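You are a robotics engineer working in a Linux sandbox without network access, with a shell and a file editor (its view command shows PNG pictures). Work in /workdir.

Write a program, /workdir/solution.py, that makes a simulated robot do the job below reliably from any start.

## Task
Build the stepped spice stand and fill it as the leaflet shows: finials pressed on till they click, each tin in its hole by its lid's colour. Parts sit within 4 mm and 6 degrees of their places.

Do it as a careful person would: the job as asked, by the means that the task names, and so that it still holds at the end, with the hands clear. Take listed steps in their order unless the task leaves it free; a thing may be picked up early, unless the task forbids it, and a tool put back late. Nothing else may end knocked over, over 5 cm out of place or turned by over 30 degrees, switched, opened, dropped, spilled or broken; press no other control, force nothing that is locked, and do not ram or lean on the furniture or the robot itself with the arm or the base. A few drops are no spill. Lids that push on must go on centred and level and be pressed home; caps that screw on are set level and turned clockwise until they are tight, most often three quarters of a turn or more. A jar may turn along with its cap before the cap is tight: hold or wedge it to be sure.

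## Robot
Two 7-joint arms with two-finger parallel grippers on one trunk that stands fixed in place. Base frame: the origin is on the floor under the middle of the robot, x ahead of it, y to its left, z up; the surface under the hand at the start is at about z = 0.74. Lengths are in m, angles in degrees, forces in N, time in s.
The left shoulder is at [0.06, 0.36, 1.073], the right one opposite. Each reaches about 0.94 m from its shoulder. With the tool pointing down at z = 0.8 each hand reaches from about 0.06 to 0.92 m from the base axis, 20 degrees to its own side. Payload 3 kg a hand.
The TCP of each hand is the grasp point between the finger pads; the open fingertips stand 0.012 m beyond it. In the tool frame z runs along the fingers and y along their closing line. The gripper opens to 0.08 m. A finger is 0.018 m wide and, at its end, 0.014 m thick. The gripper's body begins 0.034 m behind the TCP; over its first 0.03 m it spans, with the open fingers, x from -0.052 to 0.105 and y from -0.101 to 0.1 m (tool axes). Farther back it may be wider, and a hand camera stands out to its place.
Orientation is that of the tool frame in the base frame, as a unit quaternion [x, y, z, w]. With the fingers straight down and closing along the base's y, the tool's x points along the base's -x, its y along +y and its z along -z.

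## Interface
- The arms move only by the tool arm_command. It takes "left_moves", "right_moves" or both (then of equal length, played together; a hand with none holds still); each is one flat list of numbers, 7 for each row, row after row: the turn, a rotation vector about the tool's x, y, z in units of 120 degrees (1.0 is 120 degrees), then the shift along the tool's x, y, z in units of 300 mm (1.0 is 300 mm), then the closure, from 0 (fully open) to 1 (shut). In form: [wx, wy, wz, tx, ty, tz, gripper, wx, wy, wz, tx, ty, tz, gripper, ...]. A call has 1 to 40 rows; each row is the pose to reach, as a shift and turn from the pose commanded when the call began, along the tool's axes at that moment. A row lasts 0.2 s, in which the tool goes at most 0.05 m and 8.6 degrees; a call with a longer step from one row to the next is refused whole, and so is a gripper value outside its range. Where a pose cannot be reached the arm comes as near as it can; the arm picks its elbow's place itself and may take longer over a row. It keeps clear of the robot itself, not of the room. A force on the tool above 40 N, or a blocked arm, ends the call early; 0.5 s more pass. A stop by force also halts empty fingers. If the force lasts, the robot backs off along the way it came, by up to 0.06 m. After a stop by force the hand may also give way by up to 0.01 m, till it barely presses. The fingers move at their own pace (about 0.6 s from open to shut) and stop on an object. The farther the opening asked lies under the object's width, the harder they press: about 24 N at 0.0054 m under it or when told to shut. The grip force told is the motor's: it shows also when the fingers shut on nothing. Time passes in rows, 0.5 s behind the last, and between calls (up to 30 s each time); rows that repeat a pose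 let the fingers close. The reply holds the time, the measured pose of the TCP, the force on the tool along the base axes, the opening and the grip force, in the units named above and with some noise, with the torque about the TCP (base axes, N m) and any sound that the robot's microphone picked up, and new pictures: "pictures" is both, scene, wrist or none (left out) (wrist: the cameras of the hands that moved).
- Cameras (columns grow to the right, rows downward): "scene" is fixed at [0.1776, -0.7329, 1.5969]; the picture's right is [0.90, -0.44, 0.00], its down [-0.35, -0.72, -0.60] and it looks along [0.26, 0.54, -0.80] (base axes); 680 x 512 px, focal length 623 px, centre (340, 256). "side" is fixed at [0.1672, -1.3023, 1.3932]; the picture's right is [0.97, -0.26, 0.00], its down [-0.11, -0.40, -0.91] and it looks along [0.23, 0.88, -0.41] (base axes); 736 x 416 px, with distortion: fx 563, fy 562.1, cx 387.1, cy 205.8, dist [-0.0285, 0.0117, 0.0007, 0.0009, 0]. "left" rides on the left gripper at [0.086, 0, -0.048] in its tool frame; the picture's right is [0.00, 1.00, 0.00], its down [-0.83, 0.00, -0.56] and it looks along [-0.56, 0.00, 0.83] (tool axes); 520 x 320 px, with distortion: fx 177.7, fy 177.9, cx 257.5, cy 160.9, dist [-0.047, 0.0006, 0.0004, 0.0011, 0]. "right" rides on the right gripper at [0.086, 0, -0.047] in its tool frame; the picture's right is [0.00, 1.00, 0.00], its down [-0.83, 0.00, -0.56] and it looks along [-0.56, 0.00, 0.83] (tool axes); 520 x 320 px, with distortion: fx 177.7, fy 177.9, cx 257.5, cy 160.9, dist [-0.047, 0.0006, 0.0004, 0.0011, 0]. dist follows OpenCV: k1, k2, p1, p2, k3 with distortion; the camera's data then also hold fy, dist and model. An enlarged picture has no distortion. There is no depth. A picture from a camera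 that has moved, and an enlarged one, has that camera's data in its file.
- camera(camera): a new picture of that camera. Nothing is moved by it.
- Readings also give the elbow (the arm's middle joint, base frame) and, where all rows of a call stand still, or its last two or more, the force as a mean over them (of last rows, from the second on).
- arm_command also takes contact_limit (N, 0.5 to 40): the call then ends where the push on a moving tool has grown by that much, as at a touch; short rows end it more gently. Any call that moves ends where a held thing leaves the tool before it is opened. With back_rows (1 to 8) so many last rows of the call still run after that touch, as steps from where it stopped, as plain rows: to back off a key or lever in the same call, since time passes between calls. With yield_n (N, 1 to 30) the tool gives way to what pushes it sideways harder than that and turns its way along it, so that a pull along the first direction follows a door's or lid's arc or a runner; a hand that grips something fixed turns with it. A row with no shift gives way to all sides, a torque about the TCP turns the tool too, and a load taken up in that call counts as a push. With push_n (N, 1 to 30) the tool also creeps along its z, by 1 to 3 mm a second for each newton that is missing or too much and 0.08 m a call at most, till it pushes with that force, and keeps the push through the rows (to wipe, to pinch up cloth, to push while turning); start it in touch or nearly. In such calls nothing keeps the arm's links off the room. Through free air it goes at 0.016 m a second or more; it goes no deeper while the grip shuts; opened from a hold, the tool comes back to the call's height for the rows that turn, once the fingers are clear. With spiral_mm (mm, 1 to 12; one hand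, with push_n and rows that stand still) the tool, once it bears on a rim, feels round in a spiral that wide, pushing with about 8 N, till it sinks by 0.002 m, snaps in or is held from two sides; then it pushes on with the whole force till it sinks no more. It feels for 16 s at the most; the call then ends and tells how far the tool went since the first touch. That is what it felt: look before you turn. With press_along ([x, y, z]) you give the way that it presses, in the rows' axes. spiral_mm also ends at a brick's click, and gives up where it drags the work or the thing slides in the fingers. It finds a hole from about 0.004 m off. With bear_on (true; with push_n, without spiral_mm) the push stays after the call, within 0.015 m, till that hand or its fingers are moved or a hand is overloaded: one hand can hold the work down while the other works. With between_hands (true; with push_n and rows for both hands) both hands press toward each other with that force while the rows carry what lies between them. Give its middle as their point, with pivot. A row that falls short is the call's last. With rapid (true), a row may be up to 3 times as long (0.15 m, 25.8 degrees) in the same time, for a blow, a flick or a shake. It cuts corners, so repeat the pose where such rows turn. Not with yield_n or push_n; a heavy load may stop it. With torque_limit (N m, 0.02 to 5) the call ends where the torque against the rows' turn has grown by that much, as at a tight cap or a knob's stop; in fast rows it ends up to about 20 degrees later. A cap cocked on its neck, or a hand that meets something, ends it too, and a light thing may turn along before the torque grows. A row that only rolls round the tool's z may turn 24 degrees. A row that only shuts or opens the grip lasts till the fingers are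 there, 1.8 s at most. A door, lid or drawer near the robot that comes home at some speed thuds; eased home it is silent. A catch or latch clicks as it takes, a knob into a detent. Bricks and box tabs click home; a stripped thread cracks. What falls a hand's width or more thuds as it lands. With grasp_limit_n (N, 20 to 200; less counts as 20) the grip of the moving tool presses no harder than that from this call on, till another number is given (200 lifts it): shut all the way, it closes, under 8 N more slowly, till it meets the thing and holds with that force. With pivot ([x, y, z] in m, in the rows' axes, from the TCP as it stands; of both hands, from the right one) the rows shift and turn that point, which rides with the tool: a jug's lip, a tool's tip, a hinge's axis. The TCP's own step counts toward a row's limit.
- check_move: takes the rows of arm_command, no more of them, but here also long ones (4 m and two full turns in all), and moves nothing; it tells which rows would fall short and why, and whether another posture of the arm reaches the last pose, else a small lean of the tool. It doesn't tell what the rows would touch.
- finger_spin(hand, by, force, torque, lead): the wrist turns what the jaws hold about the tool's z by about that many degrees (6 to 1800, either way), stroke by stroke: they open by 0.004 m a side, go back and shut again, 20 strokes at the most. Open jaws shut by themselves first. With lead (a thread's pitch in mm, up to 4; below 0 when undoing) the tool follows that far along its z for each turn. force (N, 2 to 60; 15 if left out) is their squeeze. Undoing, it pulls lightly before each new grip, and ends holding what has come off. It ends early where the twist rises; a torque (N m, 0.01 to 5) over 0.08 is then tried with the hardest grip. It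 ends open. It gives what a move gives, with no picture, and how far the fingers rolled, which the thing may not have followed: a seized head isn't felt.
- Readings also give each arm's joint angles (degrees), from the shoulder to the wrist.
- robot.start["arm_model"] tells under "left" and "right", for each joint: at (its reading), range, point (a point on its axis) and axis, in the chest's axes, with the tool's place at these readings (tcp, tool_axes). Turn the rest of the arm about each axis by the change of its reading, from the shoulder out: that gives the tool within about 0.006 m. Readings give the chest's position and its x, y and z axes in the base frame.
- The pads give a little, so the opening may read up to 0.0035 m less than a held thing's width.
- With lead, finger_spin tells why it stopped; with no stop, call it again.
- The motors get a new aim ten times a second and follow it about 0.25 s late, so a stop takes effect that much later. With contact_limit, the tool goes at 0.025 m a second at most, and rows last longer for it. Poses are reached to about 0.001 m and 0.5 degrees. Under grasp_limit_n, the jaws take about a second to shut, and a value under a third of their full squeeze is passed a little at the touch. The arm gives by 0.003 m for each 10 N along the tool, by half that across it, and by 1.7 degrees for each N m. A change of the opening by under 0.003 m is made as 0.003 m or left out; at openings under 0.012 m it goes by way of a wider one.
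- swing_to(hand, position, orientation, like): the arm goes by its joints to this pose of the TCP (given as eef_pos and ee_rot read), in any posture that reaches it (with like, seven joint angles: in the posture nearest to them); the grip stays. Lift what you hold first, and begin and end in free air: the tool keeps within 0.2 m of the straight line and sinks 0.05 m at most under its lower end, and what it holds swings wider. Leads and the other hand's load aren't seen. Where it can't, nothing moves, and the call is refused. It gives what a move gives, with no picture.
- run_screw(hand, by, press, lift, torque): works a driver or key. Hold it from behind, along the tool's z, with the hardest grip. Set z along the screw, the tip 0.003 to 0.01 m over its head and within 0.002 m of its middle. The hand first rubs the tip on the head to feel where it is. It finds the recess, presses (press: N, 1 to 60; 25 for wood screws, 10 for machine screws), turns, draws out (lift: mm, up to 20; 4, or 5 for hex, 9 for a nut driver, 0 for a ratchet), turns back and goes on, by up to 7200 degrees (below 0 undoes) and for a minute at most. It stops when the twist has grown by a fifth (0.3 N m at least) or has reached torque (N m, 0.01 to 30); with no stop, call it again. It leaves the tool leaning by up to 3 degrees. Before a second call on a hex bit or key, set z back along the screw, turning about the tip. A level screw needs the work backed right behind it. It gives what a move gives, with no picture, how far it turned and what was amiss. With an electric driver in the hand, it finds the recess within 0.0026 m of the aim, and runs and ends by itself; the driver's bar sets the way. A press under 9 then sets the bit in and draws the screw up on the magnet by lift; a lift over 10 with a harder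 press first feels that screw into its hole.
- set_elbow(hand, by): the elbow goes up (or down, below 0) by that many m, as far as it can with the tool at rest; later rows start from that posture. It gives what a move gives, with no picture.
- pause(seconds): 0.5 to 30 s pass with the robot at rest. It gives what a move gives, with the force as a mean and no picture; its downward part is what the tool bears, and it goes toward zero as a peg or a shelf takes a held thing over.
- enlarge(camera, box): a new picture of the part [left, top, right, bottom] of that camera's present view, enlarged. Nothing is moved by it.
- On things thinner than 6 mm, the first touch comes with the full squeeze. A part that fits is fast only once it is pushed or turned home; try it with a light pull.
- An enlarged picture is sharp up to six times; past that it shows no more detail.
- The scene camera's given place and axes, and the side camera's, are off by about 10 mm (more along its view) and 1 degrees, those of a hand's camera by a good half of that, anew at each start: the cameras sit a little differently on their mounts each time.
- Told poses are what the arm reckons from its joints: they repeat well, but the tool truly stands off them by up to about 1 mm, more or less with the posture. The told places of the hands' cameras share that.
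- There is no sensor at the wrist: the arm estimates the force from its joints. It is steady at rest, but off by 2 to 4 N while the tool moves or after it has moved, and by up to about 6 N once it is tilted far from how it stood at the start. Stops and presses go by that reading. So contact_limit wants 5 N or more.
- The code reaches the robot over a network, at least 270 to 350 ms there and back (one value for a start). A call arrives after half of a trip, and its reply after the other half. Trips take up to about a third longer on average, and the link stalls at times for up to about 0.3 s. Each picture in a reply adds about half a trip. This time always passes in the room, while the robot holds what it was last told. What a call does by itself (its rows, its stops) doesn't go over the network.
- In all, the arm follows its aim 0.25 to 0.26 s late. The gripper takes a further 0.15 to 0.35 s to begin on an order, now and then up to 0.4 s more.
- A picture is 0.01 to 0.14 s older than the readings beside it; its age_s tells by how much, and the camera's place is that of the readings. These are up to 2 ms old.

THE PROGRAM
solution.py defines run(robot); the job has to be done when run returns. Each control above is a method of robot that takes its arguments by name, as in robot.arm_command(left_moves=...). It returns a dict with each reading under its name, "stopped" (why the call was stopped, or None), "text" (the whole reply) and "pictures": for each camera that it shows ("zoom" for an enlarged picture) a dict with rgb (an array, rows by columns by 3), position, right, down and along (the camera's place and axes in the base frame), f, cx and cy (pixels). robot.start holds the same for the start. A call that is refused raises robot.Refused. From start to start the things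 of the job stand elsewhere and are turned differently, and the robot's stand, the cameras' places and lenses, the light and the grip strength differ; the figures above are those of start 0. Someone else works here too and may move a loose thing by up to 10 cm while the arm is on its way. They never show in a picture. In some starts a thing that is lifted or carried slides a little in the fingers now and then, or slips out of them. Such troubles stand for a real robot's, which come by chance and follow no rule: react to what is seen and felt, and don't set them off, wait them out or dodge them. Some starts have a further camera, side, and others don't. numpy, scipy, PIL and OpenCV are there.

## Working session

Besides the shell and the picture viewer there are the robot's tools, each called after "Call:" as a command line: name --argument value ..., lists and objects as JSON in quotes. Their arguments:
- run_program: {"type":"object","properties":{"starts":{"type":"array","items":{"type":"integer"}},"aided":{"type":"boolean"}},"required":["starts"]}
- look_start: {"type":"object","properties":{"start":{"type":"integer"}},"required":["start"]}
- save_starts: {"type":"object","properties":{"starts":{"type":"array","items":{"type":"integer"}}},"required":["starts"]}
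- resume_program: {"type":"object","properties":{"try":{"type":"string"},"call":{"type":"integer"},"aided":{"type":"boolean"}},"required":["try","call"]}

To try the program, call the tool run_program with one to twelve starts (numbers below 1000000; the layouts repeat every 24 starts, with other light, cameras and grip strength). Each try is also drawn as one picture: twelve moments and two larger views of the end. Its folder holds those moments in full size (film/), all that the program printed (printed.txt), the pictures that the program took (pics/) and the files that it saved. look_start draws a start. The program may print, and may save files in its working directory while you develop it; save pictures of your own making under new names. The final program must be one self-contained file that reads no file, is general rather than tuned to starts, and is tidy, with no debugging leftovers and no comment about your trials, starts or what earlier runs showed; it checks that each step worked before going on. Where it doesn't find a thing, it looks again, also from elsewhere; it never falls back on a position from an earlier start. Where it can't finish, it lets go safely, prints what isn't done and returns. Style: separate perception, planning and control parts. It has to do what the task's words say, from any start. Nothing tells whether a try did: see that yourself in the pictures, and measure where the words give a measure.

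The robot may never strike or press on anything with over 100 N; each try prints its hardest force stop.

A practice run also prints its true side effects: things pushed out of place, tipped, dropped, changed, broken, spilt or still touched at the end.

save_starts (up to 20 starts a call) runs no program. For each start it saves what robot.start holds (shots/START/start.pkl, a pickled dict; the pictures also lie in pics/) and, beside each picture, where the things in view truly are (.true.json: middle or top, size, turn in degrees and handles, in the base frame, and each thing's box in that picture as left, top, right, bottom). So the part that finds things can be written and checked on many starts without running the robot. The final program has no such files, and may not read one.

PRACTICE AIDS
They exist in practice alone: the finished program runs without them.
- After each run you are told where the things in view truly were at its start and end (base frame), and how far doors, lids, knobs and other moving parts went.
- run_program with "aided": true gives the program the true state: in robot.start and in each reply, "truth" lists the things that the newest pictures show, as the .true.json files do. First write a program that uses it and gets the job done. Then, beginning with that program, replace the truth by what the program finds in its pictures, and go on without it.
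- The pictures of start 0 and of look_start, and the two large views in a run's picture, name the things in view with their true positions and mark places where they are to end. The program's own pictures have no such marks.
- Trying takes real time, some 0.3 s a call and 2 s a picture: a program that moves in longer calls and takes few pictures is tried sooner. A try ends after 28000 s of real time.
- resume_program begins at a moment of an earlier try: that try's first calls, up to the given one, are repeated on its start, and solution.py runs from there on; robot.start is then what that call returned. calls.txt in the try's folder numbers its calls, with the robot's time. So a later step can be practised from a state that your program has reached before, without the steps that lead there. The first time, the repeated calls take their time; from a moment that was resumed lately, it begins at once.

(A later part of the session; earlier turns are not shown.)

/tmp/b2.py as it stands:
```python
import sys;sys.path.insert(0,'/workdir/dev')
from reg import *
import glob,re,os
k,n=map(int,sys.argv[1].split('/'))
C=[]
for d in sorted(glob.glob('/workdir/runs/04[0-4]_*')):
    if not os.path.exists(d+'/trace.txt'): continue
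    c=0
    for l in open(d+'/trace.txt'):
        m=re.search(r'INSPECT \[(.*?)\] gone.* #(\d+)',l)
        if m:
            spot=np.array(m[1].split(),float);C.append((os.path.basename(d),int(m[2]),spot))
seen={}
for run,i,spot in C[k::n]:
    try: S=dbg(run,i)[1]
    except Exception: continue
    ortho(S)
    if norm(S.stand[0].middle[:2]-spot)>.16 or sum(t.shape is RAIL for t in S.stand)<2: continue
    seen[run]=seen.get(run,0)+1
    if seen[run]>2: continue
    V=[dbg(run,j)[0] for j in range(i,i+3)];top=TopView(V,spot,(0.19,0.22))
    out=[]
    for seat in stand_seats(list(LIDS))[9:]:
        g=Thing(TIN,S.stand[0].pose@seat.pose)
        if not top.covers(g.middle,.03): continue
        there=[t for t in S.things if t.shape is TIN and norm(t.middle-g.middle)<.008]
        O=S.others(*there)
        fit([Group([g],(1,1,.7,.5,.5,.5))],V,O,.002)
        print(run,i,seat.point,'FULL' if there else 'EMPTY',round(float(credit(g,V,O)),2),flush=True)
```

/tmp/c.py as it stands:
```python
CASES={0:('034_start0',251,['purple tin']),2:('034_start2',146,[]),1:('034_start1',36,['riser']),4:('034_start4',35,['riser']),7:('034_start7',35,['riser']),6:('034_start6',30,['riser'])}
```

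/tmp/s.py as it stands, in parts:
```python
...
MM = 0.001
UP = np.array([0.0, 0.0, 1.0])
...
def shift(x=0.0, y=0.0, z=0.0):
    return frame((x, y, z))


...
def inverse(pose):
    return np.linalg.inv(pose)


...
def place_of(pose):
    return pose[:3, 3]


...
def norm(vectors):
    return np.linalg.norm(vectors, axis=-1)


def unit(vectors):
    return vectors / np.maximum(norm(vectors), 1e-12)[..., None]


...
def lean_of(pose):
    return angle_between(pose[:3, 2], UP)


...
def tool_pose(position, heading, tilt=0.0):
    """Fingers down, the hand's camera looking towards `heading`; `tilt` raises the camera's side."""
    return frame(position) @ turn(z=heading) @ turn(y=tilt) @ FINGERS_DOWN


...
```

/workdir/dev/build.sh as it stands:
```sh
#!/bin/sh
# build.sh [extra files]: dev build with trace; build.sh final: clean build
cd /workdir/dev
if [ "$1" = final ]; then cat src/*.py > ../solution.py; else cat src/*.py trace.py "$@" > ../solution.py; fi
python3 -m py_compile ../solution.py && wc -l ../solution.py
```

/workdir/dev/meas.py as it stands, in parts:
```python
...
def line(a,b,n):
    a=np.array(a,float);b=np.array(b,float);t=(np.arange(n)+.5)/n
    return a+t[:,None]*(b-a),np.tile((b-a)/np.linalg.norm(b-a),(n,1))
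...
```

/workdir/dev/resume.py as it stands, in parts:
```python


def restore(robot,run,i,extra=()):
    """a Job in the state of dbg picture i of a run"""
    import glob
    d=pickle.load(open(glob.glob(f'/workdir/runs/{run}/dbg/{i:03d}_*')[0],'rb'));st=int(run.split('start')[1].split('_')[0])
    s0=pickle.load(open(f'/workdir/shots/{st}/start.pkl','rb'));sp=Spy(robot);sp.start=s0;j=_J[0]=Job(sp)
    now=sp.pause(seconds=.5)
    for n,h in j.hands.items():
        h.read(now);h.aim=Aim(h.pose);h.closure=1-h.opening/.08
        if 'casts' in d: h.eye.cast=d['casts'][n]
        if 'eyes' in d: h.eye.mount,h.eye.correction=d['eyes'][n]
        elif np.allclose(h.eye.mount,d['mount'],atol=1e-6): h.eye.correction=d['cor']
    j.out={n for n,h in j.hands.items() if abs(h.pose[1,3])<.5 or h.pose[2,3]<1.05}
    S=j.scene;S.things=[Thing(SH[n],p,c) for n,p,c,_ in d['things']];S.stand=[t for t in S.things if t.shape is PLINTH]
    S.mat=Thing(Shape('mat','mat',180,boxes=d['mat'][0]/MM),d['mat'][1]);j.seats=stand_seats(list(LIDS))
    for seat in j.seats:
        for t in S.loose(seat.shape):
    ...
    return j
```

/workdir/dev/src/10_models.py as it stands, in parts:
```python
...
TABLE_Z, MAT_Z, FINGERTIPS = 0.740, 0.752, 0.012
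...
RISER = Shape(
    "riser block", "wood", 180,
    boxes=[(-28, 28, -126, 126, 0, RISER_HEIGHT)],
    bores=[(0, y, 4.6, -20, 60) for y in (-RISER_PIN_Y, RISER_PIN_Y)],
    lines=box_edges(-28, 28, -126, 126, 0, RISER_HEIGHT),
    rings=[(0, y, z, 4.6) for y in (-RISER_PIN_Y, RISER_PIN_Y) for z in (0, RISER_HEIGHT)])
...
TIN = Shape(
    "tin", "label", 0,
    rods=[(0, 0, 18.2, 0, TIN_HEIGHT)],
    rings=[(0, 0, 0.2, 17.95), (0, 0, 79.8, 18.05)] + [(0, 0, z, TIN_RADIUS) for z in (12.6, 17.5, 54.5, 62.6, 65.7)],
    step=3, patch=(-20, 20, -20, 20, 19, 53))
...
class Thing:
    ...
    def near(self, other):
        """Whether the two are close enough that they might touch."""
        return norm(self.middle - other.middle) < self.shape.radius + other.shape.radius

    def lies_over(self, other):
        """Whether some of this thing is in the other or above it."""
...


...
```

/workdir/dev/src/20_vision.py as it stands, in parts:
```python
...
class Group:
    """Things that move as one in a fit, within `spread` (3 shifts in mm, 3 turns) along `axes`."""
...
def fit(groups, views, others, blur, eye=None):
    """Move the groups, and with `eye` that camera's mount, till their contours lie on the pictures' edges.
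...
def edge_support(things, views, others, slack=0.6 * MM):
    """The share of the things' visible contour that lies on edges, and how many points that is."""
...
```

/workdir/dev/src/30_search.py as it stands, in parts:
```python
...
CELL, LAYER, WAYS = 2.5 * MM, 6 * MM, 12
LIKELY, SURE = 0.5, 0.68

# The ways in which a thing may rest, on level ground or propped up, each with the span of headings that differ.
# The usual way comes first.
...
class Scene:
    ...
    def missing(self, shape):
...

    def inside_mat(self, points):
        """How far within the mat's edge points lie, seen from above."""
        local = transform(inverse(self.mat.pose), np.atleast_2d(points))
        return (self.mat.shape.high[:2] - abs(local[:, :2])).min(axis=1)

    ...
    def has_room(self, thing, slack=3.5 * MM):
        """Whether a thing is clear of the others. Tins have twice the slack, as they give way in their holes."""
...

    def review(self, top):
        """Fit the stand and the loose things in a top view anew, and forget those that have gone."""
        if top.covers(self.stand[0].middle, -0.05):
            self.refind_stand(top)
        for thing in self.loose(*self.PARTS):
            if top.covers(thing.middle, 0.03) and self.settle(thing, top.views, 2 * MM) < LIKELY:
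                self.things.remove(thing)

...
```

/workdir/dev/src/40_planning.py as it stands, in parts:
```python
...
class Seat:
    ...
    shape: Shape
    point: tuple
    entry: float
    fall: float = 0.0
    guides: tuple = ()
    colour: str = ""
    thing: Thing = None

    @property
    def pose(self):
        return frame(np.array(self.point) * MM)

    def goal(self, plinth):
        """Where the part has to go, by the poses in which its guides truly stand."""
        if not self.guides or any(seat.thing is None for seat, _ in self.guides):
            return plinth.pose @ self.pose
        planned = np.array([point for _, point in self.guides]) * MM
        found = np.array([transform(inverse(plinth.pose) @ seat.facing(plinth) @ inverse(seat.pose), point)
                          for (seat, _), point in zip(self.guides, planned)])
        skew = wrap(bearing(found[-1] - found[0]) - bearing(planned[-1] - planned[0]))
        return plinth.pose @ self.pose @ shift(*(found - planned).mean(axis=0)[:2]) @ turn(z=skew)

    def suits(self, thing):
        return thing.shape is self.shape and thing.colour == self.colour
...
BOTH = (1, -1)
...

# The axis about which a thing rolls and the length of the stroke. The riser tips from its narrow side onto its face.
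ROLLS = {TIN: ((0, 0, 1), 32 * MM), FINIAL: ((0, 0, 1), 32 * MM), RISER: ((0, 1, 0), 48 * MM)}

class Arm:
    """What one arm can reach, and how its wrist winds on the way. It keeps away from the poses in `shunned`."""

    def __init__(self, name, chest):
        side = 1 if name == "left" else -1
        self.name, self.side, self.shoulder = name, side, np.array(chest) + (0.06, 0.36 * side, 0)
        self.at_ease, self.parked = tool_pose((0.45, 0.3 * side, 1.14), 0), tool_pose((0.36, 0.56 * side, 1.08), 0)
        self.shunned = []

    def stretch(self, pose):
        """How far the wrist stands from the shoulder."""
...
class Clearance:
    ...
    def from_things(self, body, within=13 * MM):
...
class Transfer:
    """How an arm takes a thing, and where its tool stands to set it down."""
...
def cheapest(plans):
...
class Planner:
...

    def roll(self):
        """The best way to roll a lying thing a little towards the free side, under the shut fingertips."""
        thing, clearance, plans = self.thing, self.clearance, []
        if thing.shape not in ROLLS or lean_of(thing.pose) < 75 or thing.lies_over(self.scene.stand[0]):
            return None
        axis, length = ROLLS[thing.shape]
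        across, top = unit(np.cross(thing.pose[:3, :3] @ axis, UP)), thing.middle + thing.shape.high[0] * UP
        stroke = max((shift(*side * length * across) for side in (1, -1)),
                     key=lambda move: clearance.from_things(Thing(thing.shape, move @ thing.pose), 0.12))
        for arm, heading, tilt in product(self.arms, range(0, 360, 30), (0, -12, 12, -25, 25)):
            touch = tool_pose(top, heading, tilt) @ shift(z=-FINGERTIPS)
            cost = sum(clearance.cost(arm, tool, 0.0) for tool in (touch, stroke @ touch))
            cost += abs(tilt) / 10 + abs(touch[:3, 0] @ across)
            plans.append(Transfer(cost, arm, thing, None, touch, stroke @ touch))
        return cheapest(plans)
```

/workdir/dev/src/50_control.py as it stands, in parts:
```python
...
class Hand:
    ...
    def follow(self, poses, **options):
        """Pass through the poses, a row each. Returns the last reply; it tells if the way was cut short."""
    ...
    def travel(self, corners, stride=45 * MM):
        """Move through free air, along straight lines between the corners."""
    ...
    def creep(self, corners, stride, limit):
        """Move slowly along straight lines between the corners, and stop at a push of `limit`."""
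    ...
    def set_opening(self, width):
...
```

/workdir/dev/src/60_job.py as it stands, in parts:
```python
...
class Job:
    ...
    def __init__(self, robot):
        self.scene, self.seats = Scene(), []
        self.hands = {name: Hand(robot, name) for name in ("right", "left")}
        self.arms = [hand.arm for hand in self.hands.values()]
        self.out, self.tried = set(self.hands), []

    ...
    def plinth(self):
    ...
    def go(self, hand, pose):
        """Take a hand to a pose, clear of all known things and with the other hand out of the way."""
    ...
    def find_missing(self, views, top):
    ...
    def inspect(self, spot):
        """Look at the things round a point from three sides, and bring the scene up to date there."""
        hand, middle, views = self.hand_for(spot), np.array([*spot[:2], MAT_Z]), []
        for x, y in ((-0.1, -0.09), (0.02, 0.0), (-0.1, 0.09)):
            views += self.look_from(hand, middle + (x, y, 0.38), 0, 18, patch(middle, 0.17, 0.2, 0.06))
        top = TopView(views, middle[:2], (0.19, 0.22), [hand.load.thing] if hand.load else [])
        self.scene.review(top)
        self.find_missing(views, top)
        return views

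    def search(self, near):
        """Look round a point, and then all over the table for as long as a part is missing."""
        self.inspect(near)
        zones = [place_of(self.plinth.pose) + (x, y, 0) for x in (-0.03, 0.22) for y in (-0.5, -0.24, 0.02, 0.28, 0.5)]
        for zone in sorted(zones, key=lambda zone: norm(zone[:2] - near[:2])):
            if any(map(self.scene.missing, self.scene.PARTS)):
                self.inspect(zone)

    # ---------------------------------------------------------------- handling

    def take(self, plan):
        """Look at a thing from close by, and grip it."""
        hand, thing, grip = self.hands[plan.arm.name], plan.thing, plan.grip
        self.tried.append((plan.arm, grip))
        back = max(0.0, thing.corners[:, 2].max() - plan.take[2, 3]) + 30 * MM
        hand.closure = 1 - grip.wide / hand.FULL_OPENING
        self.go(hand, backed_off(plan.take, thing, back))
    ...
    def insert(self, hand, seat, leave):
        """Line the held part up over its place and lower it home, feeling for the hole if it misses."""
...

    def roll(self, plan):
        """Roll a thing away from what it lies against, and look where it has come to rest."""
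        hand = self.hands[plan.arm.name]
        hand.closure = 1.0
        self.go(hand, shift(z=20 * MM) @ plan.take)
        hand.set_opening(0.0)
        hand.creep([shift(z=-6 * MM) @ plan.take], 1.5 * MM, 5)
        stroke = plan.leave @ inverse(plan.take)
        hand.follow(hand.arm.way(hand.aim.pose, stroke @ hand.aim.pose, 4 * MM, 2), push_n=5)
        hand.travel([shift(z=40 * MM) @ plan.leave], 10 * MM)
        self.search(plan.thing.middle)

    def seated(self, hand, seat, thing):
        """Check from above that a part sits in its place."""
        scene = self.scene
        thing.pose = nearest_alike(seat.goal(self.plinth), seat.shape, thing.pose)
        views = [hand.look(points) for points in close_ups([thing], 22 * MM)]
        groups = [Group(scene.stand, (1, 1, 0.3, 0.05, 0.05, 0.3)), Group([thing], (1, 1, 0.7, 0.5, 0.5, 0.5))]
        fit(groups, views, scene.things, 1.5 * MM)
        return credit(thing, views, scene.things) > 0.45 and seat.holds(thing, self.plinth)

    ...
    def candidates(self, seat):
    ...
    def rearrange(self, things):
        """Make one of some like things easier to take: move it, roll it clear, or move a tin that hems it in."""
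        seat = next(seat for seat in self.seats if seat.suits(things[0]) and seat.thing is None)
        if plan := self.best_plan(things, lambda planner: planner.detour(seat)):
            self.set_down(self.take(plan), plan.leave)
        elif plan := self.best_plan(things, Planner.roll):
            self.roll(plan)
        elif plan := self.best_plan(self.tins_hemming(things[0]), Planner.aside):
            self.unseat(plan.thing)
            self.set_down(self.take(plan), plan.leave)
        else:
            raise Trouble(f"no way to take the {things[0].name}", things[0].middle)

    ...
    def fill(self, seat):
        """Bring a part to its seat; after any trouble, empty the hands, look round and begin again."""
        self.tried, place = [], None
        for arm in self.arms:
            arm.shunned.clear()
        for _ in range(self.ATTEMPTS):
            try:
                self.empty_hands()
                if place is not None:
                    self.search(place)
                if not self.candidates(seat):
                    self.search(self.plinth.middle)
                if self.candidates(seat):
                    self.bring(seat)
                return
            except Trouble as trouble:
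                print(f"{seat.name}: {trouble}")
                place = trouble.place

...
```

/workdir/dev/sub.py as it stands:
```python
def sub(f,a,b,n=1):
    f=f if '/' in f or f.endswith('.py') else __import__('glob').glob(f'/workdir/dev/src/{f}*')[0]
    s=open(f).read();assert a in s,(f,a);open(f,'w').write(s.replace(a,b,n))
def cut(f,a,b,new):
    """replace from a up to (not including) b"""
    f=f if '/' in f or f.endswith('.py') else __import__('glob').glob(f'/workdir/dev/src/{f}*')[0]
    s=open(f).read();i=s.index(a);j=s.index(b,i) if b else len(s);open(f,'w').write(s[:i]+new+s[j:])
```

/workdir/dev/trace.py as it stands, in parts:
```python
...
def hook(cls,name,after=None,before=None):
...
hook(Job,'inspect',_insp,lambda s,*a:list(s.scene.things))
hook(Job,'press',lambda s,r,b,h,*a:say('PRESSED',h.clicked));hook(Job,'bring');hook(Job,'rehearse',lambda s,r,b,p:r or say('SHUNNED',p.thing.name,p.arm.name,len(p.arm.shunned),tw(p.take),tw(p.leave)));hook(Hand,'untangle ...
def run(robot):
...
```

```bash
cd /workdir/dev; sed -i 's/round(float(credit(g,V,O)),2)/round(float(edge_support([g],V,O)[0]),2)/; s/04\[0-4\]_\*/0[34][0-9]_*/' /tmp/b2.py; sed -i 's/        O=S.others/        if there and hash(seat.point)%4: continue\n        O=S.others/' /tmp/b2.py
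for k in 0 1; do OMP_NUM_THREADS=1 python3 /tmp/b2.py $k/2 > /tmp/b2_$k.txt 2>&1 & done; wait; rm /tmp/b2_[23].txt; cat /tmp/b2_?.txt | awk '{print $(NF-1), int($NF*10)/10}' | sort | uniq -c; grep -h EMPTY /tmp/b2_?.txt | sort -k7 -n -r | head -22;  grep -h FULL /tmp/b2_?.txt | sort -k7 -n | head -8
```

```text
      2 EMPTY 0
     65 EMPTY 0.1
     93 EMPTY 0.2
      6 EMPTY 0.3
      2 EMPTY 0.5
      1 EMPTY 0.6
      1 EMPTY 0.7
      2 FULL 0.5
     70 FULL 0.6
     70 FULL 0.7
     83 FULL 0.8
     14 FULL 0.9
031_start46 122 (-31, 0, 20) EMPTY 0.72
044_start8 145 (-31, 0, 20) EMPTY 0.6
044_start8 112 (-31, 0, 20) EMPTY 0.56
044_start8 109 (-31, 0, 20) EMPTY 0.54
040_start0 1 (-31, -102, 20) EMPTY 0.37
034_start0 86 (-31, -51, 20) EMPTY 0.32
044_start0 70 (31, 102, 55) EMPTY 0.31
044_start0 70 (31, -102, 55) EMPTY 0.3
041_start64 88 (-31, 51, 20) EMPTY 0.3
034_start9 102 (-31, 102, 20) EMPTY 0.3
044_start8 88 (31, -102, 55) EMPTY 0.29
044_start3 79 (31, 102, 55) EMPTY 0.29
034_start8 105 (-31, 51, 20) EMPTY 0.29
034_start0 122 (-31, 51, 20) EMPTY 0.29
044_start10 114 (-31, 0, 20) EMPTY 0.28
041_start64 88 (-31, -102, 20) EMPTY 0.28
041_start63 93 (31, -102, 55) EMPTY 0.28
039_start2 11 (31, 51, 55) EMPTY 0.28
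034_start9 138 (-31, 0, 20) EMPTY 0.28
034_start9 105 (-31, 51, 20) EMPTY 0.28
034_start8 129 (-31, 0, 20) EMPTY 0.28
034_start8 105 (-31, 0, 20) EMPTY 0.28
043_start81 109 (31, 51, 55) FULL 0.57
044_start5 140 (31, 51, 55) FULL 0.59
041_start63 121 (-31, -51, 20) FULL 0.61
043_start74 103 (31, 51, 55) FULL 0.61
043_start78 118 (-31, -51, 20) FULL 0.61
043_start81 109 (-31, -51, 20) FULL 0.61
044_start0 127 (-31, -51, 20) FULL 0.61
044_start10 212 (-31, -51, 20) FULL 0.61
```

```bash
cd /workdir/dev; cp -r src src_v6; cat > /tmp/ed.py <<'EOF'
import sys;sys.path.insert(0,'/workdir/dev')
from sub import *
sub('30','''    def review(self, top):''','''    def find_at(self, thing, views):
        """Add a missing thing if the views show its edges right where it is supposed to be."""
        if self.missing(thing.shape) and self.has_room(thing):
            fit([Group([thing], SNUG)], views, self.things, 2 * MM)
            support, count = edge_support([thing], views, self.things)
            if support > LIKELY and count > 100:
                self.things.append(thing)

    def review(self, top):''')
sub('30','''LIKELY, SURE = 0.5, 0.68
''','''LIKELY, SURE = 0.5, 0.68
SNUG = (1, 1, 0.7, 0.5, 0.5, 0.5)  # how freely a part that sits in the stand may move in a fit
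''')
sub('30','''    def inside_mat(self, points):''','''    def missing_parts(self):
        return sum(map(self.missing, self.PARTS))

    def inside_mat(self, points):''')
sub('60','Group([thing], (1, 1, 0.7, 0.5, 0.5, 0.5))]','Group([thing], SNUG)]')
sub('60','''        self.scene.review(top)
        self.find_missing(views, top)
''','''        self.scene.review(top)
        for seat in self.seats:  # a tin that has fallen into a hole shows too little to be found otherwise
            if seat.shape is TIN and seat.guided:
                self.scene.find_at(Thing(TIN, seat.goal(self.plinth)), views)
        self.find_missing(views, top)
''')
sub('40','''    def goal(self, plinth):
        """Where the part has to go, by the poses in which its guides truly stand."""
        if not self.guides or any(seat.thing is None for seat, _ in self.guides):
''','''    @property
    def guided(self):
        return bool(self.guides) and all(seat.thing for seat, _ in self.guides)

    def goal(self, plinth):
        """Where the part has to go, by the poses in which its guides truly stand."""
        if not self.guided:
''')
cut('60','    def search(self, near):','    # ---------------------------------------------------------------- handling','''    def search(self, near):
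        """Look round a point, and then all over the table while more parts are missing than count as lost."""
        self.inspect(near)
        zones = [place_of(self.plinth.pose) + (x, y, 0) for x in (-0.03, 0.22) for y in (-0.5, -0.24, 0.02, 0.28, 0.5)]
        for zone in sorted(zones, key=lambda zone: norm(zone[:2] - near[:2])):
            if self.scene.missing_parts() > self.lost:
                self.inspect(zone)
        self.lost = self.scene.missing_parts()

''')
sub('60','self.out, self.tried = set(self.hands), []','self.out, self.tried, self.lost = set(self.hands), [], 0')
sub('60','''                if not self.candidates(seat):
                    self.search(self.plinth.middle)''','''                if not self.candidates(seat):
                    self.lost = 0
                    self.search(self.plinth.middle)''')
sub('60','if any(map(self.scene.missing, self.scene.PARTS)):','if self.scene.missing_parts():')
# pushing the riser over
cut('40','# The axis about which a thing rolls','\n\nclass Arm','''ROLL_STROKE = 32 * MM
''')
cut('40','    def roll(self):',None,'''    def roomier_way(self, axis, length):
        """The level direction across one of the thing's axes in which it has more room, once moved that far."""
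        across = unit(np.cross(self.thing.pose[:3, :3] @ axis, UP))
        moved = {side: Thing(self.thing.shape, shift(*side * length * across) @ self.thing.pose) for side in BOTH}
        return across * max(BOTH, key=lambda side: self.clearance.from_things(moved[side], 0.12))

    def stroke(self, start, move, tilts):
        """The best way to draw the shut fingertips from a point along a level line."""
        plans = []
        for arm, heading, tilt in product(self.arms, range(0, 360, 30), tilts):
            touch = tool_pose(start, heading, tilt) @ shift(z=-FINGERTIPS)
            cost = sum(self.clearance.cost(arm, tool, 0.0) for tool in (touch, shift(*move) @ touch))
            cost += abs(tilt) / 10 + abs(touch[:3, 0] @ unit(move))
            plans.append(Transfer(cost, arm, self.thing, None, touch, shift(*move) @ touch))
        return cheapest(plans)

    def nudge(self):
        """The best stroke that rolls a round thing under the fingertips, or pushes the riser off its narrow side."""
        thing = self.thing
        if lean_of(thing.pose) < 75 or thing.lies_over(self.scene.stand[0]):
            return None
        top = thing.middle + thing.shape.high[0] * UP
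        if thing.shape is RISER:
            way = self.roomier_way((0, 1, 0), 46 * MM)
            return self.stroke(top - 9 * MM * UP - 38 * MM * way, 48 * MM * way, [0])
        if thing.shape.period == 0:
            return self.stroke(top, 32 * MM * self.roomier_way(UP, 32 * MM), (0, -12, 12, -25, 25))
        return None
''')
sub('40','''
ROLL_STROKE = 32 * MM
''','')
cut('60','    def roll(self, plan):','    def seated(','''    def nudge(self, plan):
        """Roll a thing or push it over with the shut fingertips, and look where it has come to rest."""
        hand = self.hands[plan.arm.name]
        hand.closure = 1.0
        self.go(hand, shift(z=20 * MM) @ plan.take)
        hand.set_opening(0.0)
        if plan.thing.shape is RISER:
            hand.creep([plan.take, plan.leave], 2.5 * MM, 10)
        else:
            hand.creep([shift(z=-6 * MM) @ plan.take], 1.5 * MM, 5)
            stroke = plan.leave @ inverse(plan.take)
            hand.follow(hand.arm.way(hand.aim.pose, stroke @ hand.aim.pose, 4 * MM, 2), push_n=5)
        hand.travel([shift(z=40 * MM) @ hand.pose], 10 * MM)
        self.search(plan.thing.middle)

''')
sub('60','''Planner.roll):
            self.roll(plan)''','''Planner.nudge):
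            self.nudge(plan)''')
sub('60','move it, roll it clear, or','move it, nudge it, or')
sub('/workdir/dev/trace.py',"hook(Job,'roll'","hook(Job,'nudge'")
EOF
python3 /tmp/ed.py; grep -n -B3 -A5 "^RELEASE_GAP" src/40_planning.py; grep -n "roll" *.py | cut -c1-150; cat off.py | head -20; grep -n "DROP\|ROLLED\|TROUBLE\|INSPECT" ../runs/044_start11/trace.txt | cut -c1-220 | head; grep -n "132\.\|TROUBLE" ../runs/044_start11/calls.txt | head -3
```

```text
132-          for z in (40, 14, 66, 4, 76) for flip in BOTH),
133-    ],
134-}
135:RELEASE_GAP = 3 * MM
136-
137-
138-class Arm:
139-    """What one arm can reach, and how its wrist winds on the way. It keeps away from the poses in `shunned`."""
140-
mc.py:17:    p=P.roll()
mc.py:18:    if p: t.pose=p.leave@inverse(p.take)@t.pose;return 'roll>'+solve(S,t,seat,depth+1)
"""offline helpers"""
import sys,glob,pickle,json,time
sys.path.insert(0,'/workdir')
from mont import mont
for _f in sorted(glob.glob('/workdir/dev/src/*.py')): exec(compile(open(_f).read(),_f,'exec'))
np.set_printoptions(precision=3,suppress=True,linewidth=170)
STARTS=[0,2,4,5,9,10,11,14,15,17,19,23]
def truth(s):
    T={}
    for c in ['scene','side','left','right']:
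        for t in json.load(open(f'/workdir/shots/{s}/pics/000_{c}.true.json'))['things']: T[(t['name'],tuple(t['centre']))]=t
    return list(T.values())
def load(s,cam=False):
    L=pickle.load(open(f'/workdir/runs/007_start{s}/log.pkl','rb'));d=pickle.load(open(f'/workdir/shots/{s}/start.pkl','rb'))
    eyes={}
    for a in('left','right'):
        T=frame(d[a+'_eef_pos'],Rotation.from_quat(d[a+'_ee_rot']).as_matrix())
        eyes[a]=Eye(inverse(T)@camera_pose(d['pictures'][a]))
    V={}
    for l in L: V.setdefault((l['arm'],l['tag']),[]).append(View(l['pic'],eyes[l['arm']],.08))
56: 155.3 c75 DROP riser 7 16 over plinth [  56.8  -171.36  149.36]
58: 157.1 c76 TROUBLE bring the riser block slipped out of the fingers
62: 164.1 c82 INSPECT [ 0.43 -0.24] gone ['finial', 'finial'] new [('riser block', [425.0, -286.0, 780.0], 90), ('finial', [557.0, -338.0, 762.0], 88), ('finial', [454.0, -212.0, 761.0], 88)] missing {} #31
71: 215.2 c95 INSPECT [ 0.43 -0.29] gone ['riser block'] new [('riser block', [434.0, -311.0, 780.0], 90)] missing {} #34
72: 215.2 c95 ROLLED riser block right [ 425.31 -286.14  820.33  -90.    155.88    0.  ] [ 439.5  -331.99  820.33]
81: 257.9 c108 INSPECT [ 0.43 -0.31] gone ['riser block'] new [('riser block', [421.0, -273.0, 781.0], 90)] missing {} #37
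82: 257.9 c108 ROLLED riser block right [ 433.87 -310.96  820.46  -90.    155.88    0.  ] [ 417.5  -265.84  820.46]
91: 301.8 c121 INSPECT [ 0.42 -0.27] gone ['riser block'] new [('riser block', [433.0, -303.0, 780.0], 89)] missing {} #40
92: 301.8 c121 ROLLED riser block right [ 421.43 -272.89  820.53  -90.    155.88    0.  ] [ 436.92 -318.32  820.53]
101: 340.8 c134 INSPECT [ 0.43 -0.3 ] gone ['finial', 'riser block'] new [('riser block', [444.0, -333.0, 780.0], 89), ('finial', [558.0, -338.0, 758.0], 88)] missing {} #43
445:445 1132.5 s arm_command
```

```bash
cd /workdir/dev; cat > /tmp/ed.py <<'EOF'
import sys;sys.path.insert(0,'/workdir/dev')
from sub import *
sub('40','''            return self.stroke(top - 9 * MM * UP - 38 * MM * way, 48 * MM * way, [0])
''','''            starts = (top + MM * (y * thing.pose[:3, 1] - 9 * UP - 38 * way) for y in (0, -50, 50))
            return next(filter(None, (self.stroke(start, 48 * MM * way, [0]) for start in starts)), None)
''')
sub('/workdir/dev/mc.py','P.roll()','P.nudge()')
EOF
python3 /tmp/ed.py; ls ../runs/044_start11/dbg | sed -n 28,33p; sed -n 74,79p ../runs/044_start11/calls.txt; sed -n 55,60p ../runs/044_start11/trace.txt | cut -c1-200
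echo "CASES={11:('044_start11',30,['riser','front rail'])}" > /tmp/c.py; ./build.sh resume.py /tmp/c.py x_go.py
```

```text
028_take.pkl
029_take.pkl
030_trouble.pkl
031_inspect.pkl
032_inspect.pkl
033_inspect.pkl
74 152.2 s arm_command
75 155.3 s arm_command
76 157.1 s arm_command
77 159.5 s arm_command
78 159.8 s enlarge
79 161.8 s arm_command
 155.3 c75    arm r 10 [  23.9  206.5 -131.1]  -> [ 428.5 -234.8  907.2] F [-1.3, -0.8, 1.2] w 0.0638 0.1 q [7, -10, 12, 158, 5, 31, -33] heard: thud
 155.3 c75 DROP riser 7 16 over plinth [  56.8  -171.36  149.36]
 157.1 c76    arm r 2 [ 0. -0.  0.]  -> [ 428.6 -235.1  907.3] F [-1.0, -0.7, 1.4] w 0.0 34.4 q [7, -10, 12, 158, 5, 31, -33]
 157.1 c76 TROUBLE bring the riser block slipped out of the fingers
 159.5 c77    arm r 8 [  88.7  -34.1 -154.4]  -> [ 394.5 -324.8 1060.7] F [-1.2, 1.8, -0.4] w 0.0 34.0 q [-5, -26, 9, 144, 5, 80, 1]
 161.8 c79    arm r 5 [-114.2   90.1  -37.6]  -> [ 515.3 -234.9 1060.4] F [-1.7, 0.1, -0.5] w 0.0 34.2 q [-1, -2, 15, 120, 5, 80, 12]
2151 ../solution.py
```

Call:
resume_program --try "044_start11" --call 76

```text
start 11: the program ran to its end; ended at 1623 s after 522 calls; force stops 0; side effects: none; picture: runs/045_start11/film.png
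truly, at the start (base frame, m): rack plinth middle [0.371, -0.063, 0.769], turned -93.0 degrees; stepped side middle [0.352, -0.263, 0.799], turned -93.0 degrees; stepped side middle [0.35, -0.313, 0.799], turned -93.0 degrees; riser block middle [0.458, -0.44, 0.769], turned -178.0 degrees; holed rail middle [0.504, -0.069, 0.756], turned -93.0 degrees; holed rail middle [0.59, -0.073, 0.756], turned -93.0 degrees; basil tin middle [0.531, 0.143, 0.792], turned -108.0 degrees; caraway tin middle [0.398, 0.216, 0.792], turned -91.0 degrees; chilli tin middle [0.466, 0.213, 0.792], turned -74.0 degrees; fennel tin middle [0.599, 0.14, 0.792], turned -108.0 degrees; juniper tin middle [0.302, 0.247, 0.792], turned -121.0 degrees; mace tin middle [0.463, 0.146, 0.792], turned -74.0 degrees; mustard tin middle [0.61, 0.226, 0.792], turned 31.0 degrees; nigella tin middle [0.311, 0.138, 0.792], turned -112.0 degrees; sesame tin middle [0.544, 0.304, 0.758], turned -3.0 degrees; sumac tin middle [0.395, 0.149, 0.792], turned -108.0 degrees
truly, at the end (base frame, m): rack plinth middle [0.371, -0.063, 0.769], turned -92.0 degrees; stepped side middle [0.376, 0.073, 0.807], turned -93.0 degrees; stepped side middle [0.365, -0.2, 0.807], turned -92.0 degrees; riser block middle [0.451, -0.28, 0.78], turned 180.0 degrees; holed rail middle [0.504, -0.068, 0.756], turned -93.0 degrees; holed rail middle [0.59, -0.073, 0.756], turned -93.0 degrees; basil tin middle [0.531, 0.143, 0.792], turned -108.0 degrees; caraway tin middle [0.398, 0.216, 0.792], turned -91.0 degrees; chilli tin middle [0.466, 0.213, 0.792], turned -74.0 degrees; fennel tin middle [0.599, 0.14, 0.792], turned -108.0 degrees; juniper tin middle [0.302, 0.247, 0.792], turned -121.0 degrees; mace tin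 middle [0.463, 0.146, 0.792], turned -74.0 degrees; mustard tin middle [0.61, 0.226, 0.792], turned 31.0 degrees; nigella tin middle [0.311, 0.138, 0.792], turned -112.0 degrees; sesame tin middle [0.544, 0.304, 0.758], turned -3.0 degrees; sumac tin middle [0.395, 0.149, 0.792], turned -108.0 degrees
riser: no way to bring the riser to its place
riser: no way to bring the riser to its place
riser: no way to bring the riser to its place
riser: no way to bring the riser to its place
riser: no way to bring the riser to its place
riser: no way to bring the riser to its place
riser: no way to bring the riser to its place
riser: no way to bring the riser to its place
not done: riser, front rail
```

```bash
cd /workdir/dev; head -42 ../runs/045_start11/trace.txt | cut -c1-230; python3 show.py 045_start11 1 4 7 10
```

```text
 158.4 c1    pau r 1 [0 0 0] {'seconds': 0.5} -> [ 428.5 -234.8  907.3] F [-0.9, -0.6, 1.5] w 0.0 33.5 q [7, -10, 12, 158, 5, 31, -33]
 160.8 c2    arm r 8 [  88.2  -34.1 -154.6]  -> [ 394.9 -324.6 1060.6] F [1.4, -1.8, -1.2] w 0.0 34.2 q [-4, -26, 9, 144, 5, 80, 1]
 163.1 c4    arm r 5 [-114.4   89.3  -37.4]  -> [ 515.2 -234.9 1060.3] F [1.0, -1.3, 0.1] w 0.0 34.1 q [-1, -2, 15, 120, 4, 80, 12]
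 165.3 c6    arm r 5 [114.5  89.9  36.7]  -> [ 394.9 -144.8 1061.1] F [-2.9, -0.4, 1.2] w 0.0 33.5 q [6, -17, 21, 135, 14, 78, 21]
 165.3 c7 INSPECT [ 0.43 -0.24] gone ['finial', 'finial'] new [('riser block', [425.0, -286.0, 780.0], 90), ('finial', [557.0, -338.0, 761.0], 88), ('finial', [454.0, -213.0, 761.0], 92)] missing {} #1
 195.6 c8    arm r 11 [  38.8 -415.2   -7. ]  -> [ 359.7 -560.  1080. ] F [0.0, 0.0, -0.9] w 0.0 34.0 q [-17, -35, -15, 150, -10, 65, -26]
 202.2 c11    arm l 20 [ -56.1 -809.8  199.5]  -> [ 414.7 -249.8  880.4] F [2.0, -1.3, 0.6] w 0.0 33.7 q [28, 48, 40, 87, -35, 58, -11]
 204.3 c12    arm l 3 [ 0.  0. 48.]  -> [ 414.2 -250.   831.7] F [1.8, -0.6, 0.4] w 0.0 33.6 q [30, 53, 38, 87, -37, 54, -10]
 205.5 c13    arm l 2 [0. 0. 0.]  -> [ 414.2 -250.   831.6] F [1.8, -0.6, 0.3] w 0.0 33.9 q [30, 53, 38, 87, -37, 54, -10]
 210.3 c14    arm l 20 [-25.    7.5  20.4] {'contact_limit': 10} -> [ 421.3 -275.1  812. ] F [0.4, 0.4, 0.5] w 0.0 34.1 q [34, 58, 36, 78, -37, 56, -11]
 212.9 c15    arm l 9 [-20.6   6.4   0. ] {'contact_limit': 10} -> [ 427.8 -295.6  811.5] F [0.7, -0.2, 0.6] w 0.0 34.0 q [38, 62, 35, 70, -37, 59, -13]
 214.9 c16    arm l 6 [  0.   -0.3 -40.2]  -> [ 427.5 -295.2  851.4] F [1.0, -0.5, -0.9] w 0.0 34.0 q [36, 59, 38, 71, -37, 62, -13]
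 219.8 c17    arm l 20 [ 813.1  -61.8 -217.6]  -> [ 363.8  516.9 1070.3] F [1.7, -0.7, 0.5] w 0.0 33.7 q [-36, -38, 8, 154, 6, 64, -37]
 221.3 c18    arm l 3 [ 6.7 42.4 -9.9]  -> [ 360.4  559.7 1079.6] F [1.2, -0.2, 0.2] w 0.0 34.3 q [-40, -34, 6, 150, 3, 64, -36]
 223.3 c19    arm r 6 [-31.6 184.1  19.1]  -> [ 392.  -375.7 1061.1] F [-0.4, -2.1, -0.2] w 0.0 33.9 q [-6, -26, 4, 144, 0, 80, -3]
 225.7 c21    arm r 5 [-114.   90.  -37.]  -> [ 511.4 -285.7 1061.2] F [-2.3, -1.3, 1.9] w 0.0 33.8 q [-2, -4, 10, 122, 3, 80, 7]
 228.0 c23    arm r 5 [114.1  90.   37.1]  -> [ 391.4 -195.6 1061.4] F [0.2, -0.9, 0.0] w 0.0 34.0 q [5, -21, 16, 139, 12, 79, 16]
 228.0 c24 INSPECT [ 0.43 -0.29] gone ['riser block', 'finial'] new [('riser block', [435.0, -323.0, 780.0], 90)] missing {'finial': 1} #4
 251.7 c25    arm r 6 [  79.2 -197.1   25.8]  -> [ 307.5 -393.1 1060.5] F [-0.9, 0.2, -0.9] w 0.0 34.2 q [-6, -43, 0, 156, -2, 85, -6]
 254.7 c27    arm r 5 [-114.2   90.   -37.2]  -> [ 428.2 -304.  1061.5] F [-0.5, 0.6, -0.1] w 0.0 33.9 q [-1, -19, 8, 138, 4, 79, 4]
 257.7 c29    arm r 5 [114.2  90.2  37.2]  -> [ 308.6 -212.6 1061.6] F [0.5, -0.4, -0.1] w 0.0 33.6 q [8, -38, 16, 152, 15, 83, 15]
 257.7 c30 INSPECT [ 0.34 -0.3 ] gone ['finial'] new [('finial', [453.0, -215.0, 762.0], 88)] missing {'finial': 1} #7
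 268.6 c31    arm r 8 [-237.8 -180.   -77.2]  -> [ 558.4 -393.4 1061. ] F [-0.1, 0.2, -1.4] w 0.0 34.0 q [-6, 3, 2, 114, -1, 81, -3]
 271.0 c33    arm r 5 [-114.1   90.2  -37. ]  -> [ 678.4 -301.8 1061.4] F [-0.2, 0.6, 1.5] w 0.0 34.3 q [0, 26, 6, 82, -1, 90, 6]
 273.3 c35    arm r 5 [114.   89.7  37.2]  -> [ 558.2 -213.2 1061.2] F [-1.0, -1.4, 0.1] w 0.0 34.0 q [5, 6, 10, 110, 4, 81, 14]
 273.3 c36 INSPECT [ 0.59 -0.3 ] gone [] new [] missing {'finial': 1} #10
 285.2 c37    arm r 7 [237.8  80.1  77.3]  -> [ 308.4 -133.1 1060.7] F [-0.8, 1.1, -1.3] w 0.0 34.2 q [16, -30, 19, 146, 19, 79, 25]
 287.5 c39    arm r 5 [-114.1   90.   -37.2]  -> [ 428.1  -43.2 1060.9] F [-1.0, -0.5, 0.4] w 0.0 34.8 q [14, -2, 22, 120, 11, 77, 32]
 289.8 c41    arm r 5 [114.1  90.1  37. ]  -> [ 307.4   47.  1061.1] F [-1.8, -0.7, 0.8] w 0.0 34.0 q [22, -6, 31, 125, 18, 73, 45]
 289.8 c42 INSPECT [ 0.34 -0.04] gone [] new [] missing {'finial': 1} #13
 300.0 c43    arm r 17 [   0.2 -699.9    0.2]  -> [ 307.8 -652.2 1060.2] F [-0.9, -1.1, 0.5] w 0.0 33.6 q [-13, -23, -28, 139, -22, 77, -30]
 303.0 c45    arm r 5 [-114.3   89.9  -37.6]  -> [ 427.6 -563.4 1060.7] F [0.8, 0.2, 0.6] w 0.0 34.1 q [-4, -12, -20, 131, -12, 78, -19]
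 306.1 c47    arm r 5 [114.   90.1  37. ]  -> [ 308.2 -472.3 1060.6] F [-0.8, -0.3, -0.8] w 0.0 33.6 q [-5, -40, -13, 154, -13, 84, -11]
 306.1 c48 INSPECT [ 0.34 -0.56] gone [] new [] missing {'finial': 1} #16
 311.8 c49    arm r 11 [-237.6  339.9  -77.4]  -> [ 558.1 -132.3 1061.4] F [-0.4, 0.6, 0.5] w 0.0 33.9 q [14, 11, 9, 104, 5, 82, 21]
 314.0 c51    arm r 4 [-89.   76.  -28.6]  -> [ 651.2  -57.  1060.6] F [-1.4, 1.1, -0.4] w 0.0 34.0 q [18, 34, 10, 69, 3, 93, 27]
 316.2 c53    arm r 5 [ 88.7 103.8  28.7]  -> [ 558.4   46.8 1061.8] F [0.2, 0.7, -0.6] w 0.0 34.1 q [26, 28, 13, 80, 5, 87, 38]
 316.2 c54 INSPECT [ 0.59 -0.04] gone ['finial'] new [] missing {'finial': 2} #19
 332.6 c55    arm r 17 [   0.  -699.9   -0. ]  -> [ 558.4 -653.1 1061. ] F [0.3, 0.5, -0.1] w 0.0 34.0 q [-14, 16, -15, 98, -5, 83, -28]
 335.0 c57    arm r 5 [-114.   90.  -37.]  -> [ 678.3 -562.5 1061.2] F [-2.0, 0.1, -0.2] w 0.0 34.0 q [-9, 32, -10, 73, 0, 93, -19]
 337.3 c59    arm r 5 [114.1  89.9  37.2]  -> [ 558.3 -472.5 1060.5] F [1.1, -0.5, 0.6] w 0.0 34.3 q [-3, 5, -8, 112, -3, 81, -11]
 337.3 c60 INSPECT [ 0.59 -0.56] gone [] new [] missing {'finial': 2} #22
```

View /tmp/a.png

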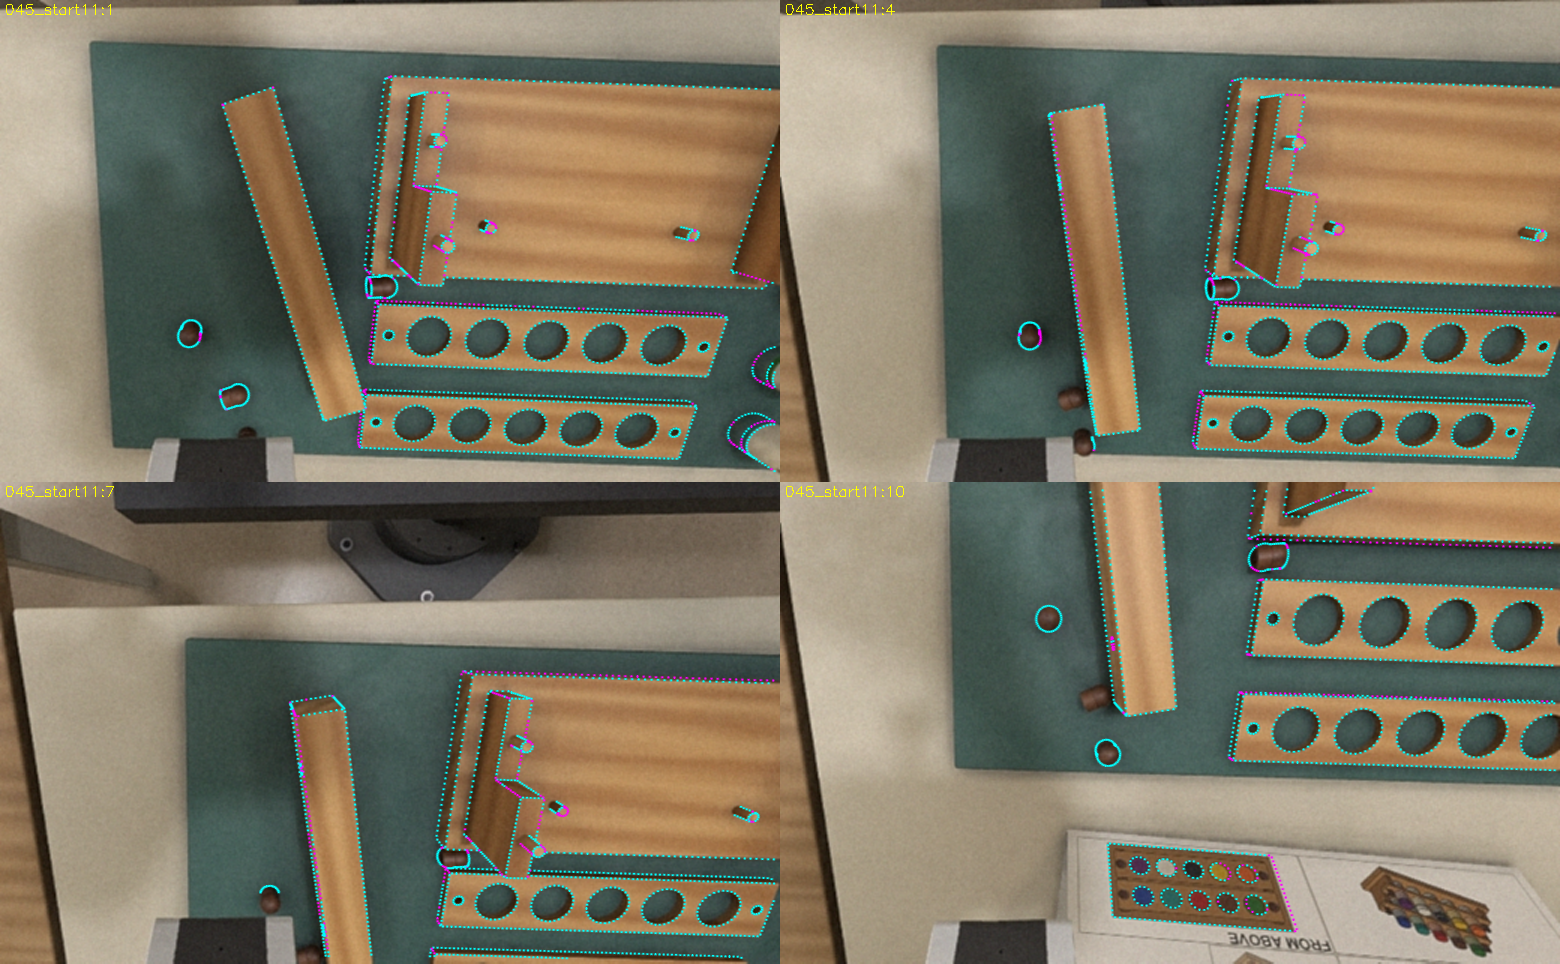

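```bash
cd /workdir/dev; grep -c ROLLED ../runs/045_start11/trace.txt; cat > /tmp/ed.py <<'EOF'
import sys;sys.path.insert(0,'/workdir/dev')
from sub import *
sub('40','''        if thing.shape is RISER:
            way = self.roomier_way((0, 1, 0), 46 * MM)
            starts = (top + MM * (y * thing.pose[:3, 1] - 9 * UP - 38 * way) for y in (0, -50, 50))
            return next(filter(None, (self.stroke(start, 48 * MM * way, [0]) for start in starts)), None)
''','''        if thing.shape is RISER:  # the stroke rises with the face that it pushes, or the riser would only slide
            way = self.roomier_way((0, 1, 0), 46 * MM)
            starts = (top + MM * (y * thing.pose[:3, 1] - 21 * UP - 42 * way) for y in (0, -50, 50))
            return next(filter(None, (self.stroke(start, MM * (56 * way + 25 * UP), [0]) for start in starts)), None)
''')
sub('40','from a point along a level line','from a point along a straight line')
EOF
python3 /tmp/ed.py; ./build.sh resume.py /tmp/c.py x_go.py
```

```text
32
2151 ../solution.py
```

Call:
resume_program --try "044_start11" --call 76

```text
start 11: the program ran to its end; ended at 1930 s after 578 calls; force stops 0; side effects: none; picture: runs/046_start11/film.png
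truly, at the start (base frame, m): rack plinth middle [0.371, -0.063, 0.769], turned -93.0 degrees; stepped side middle [0.352, -0.263, 0.799], turned -93.0 degrees; stepped side middle [0.35, -0.313, 0.799], turned -93.0 degrees; riser block middle [0.458, -0.44, 0.769], turned -178.0 degrees; holed rail middle [0.504, -0.069, 0.756], turned -93.0 degrees; holed rail middle [0.59, -0.073, 0.756], turned -93.0 degrees; basil tin middle [0.531, 0.143, 0.792], turned -108.0 degrees; caraway tin middle [0.398, 0.216, 0.792], turned -91.0 degrees; chilli tin middle [0.466, 0.213, 0.792], turned -74.0 degrees; fennel tin middle [0.599, 0.14, 0.792], turned -108.0 degrees; juniper tin middle [0.302, 0.247, 0.792], turned -121.0 degrees; mace tin middle [0.463, 0.146, 0.792], turned -74.0 degrees; mustard tin middle [0.61, 0.226, 0.792], turned 31.0 degrees; nigella tin middle [0.311, 0.138, 0.792], turned -112.0 degrees; sesame tin middle [0.544, 0.304, 0.758], turned -3.0 degrees; sumac tin middle [0.395, 0.149, 0.792], turned -108.0 degrees
truly, at the end (base frame, m): rack plinth middle [0.371, -0.063, 0.769], turned -93.0 degrees; stepped side middle [0.376, 0.073, 0.807], turned -93.0 degrees; stepped side middle [0.365, -0.2, 0.807], turned -92.0 degrees; riser block middle [0.422, -0.279, 0.78], turned 173.0 degrees; holed rail middle [0.504, -0.068, 0.756], turned -93.0 degrees; holed rail middle [0.59, -0.073, 0.756], turned -93.0 degrees; basil tin middle [0.531, 0.143, 0.792], turned -108.0 degrees; caraway tin middle [0.398, 0.216, 0.792], turned -91.0 degrees; chilli tin middle [0.466, 0.213, 0.792], turned -74.0 degrees; fennel tin middle [0.599, 0.14, 0.792], turned -108.0 degrees; juniper tin middle [0.302, 0.247, 0.792], turned -121.0 degrees; mace tin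 middle [0.463, 0.146, 0.792], turned -74.0 degrees; mustard tin middle [0.61, 0.226, 0.792], turned 31.0 degrees; nigella tin middle [0.311, 0.138, 0.792], turned -112.0 degrees; sesame tin middle [0.544, 0.304, 0.758], turned -3.0 degrees; sumac tin middle [0.395, 0.149, 0.792], turned -108.0 degrees
riser: no way to bring the riser to its place
riser: no way to bring the riser to its place
riser: no way to bring the riser to its place
riser: no way to bring the riser to its place
riser: no way to bring the riser to its place
riser: no way to bring the riser to its place
riser: no way to bring the riser to its place
riser: no way to bring the riser to its place
not done: riser, front rail
```

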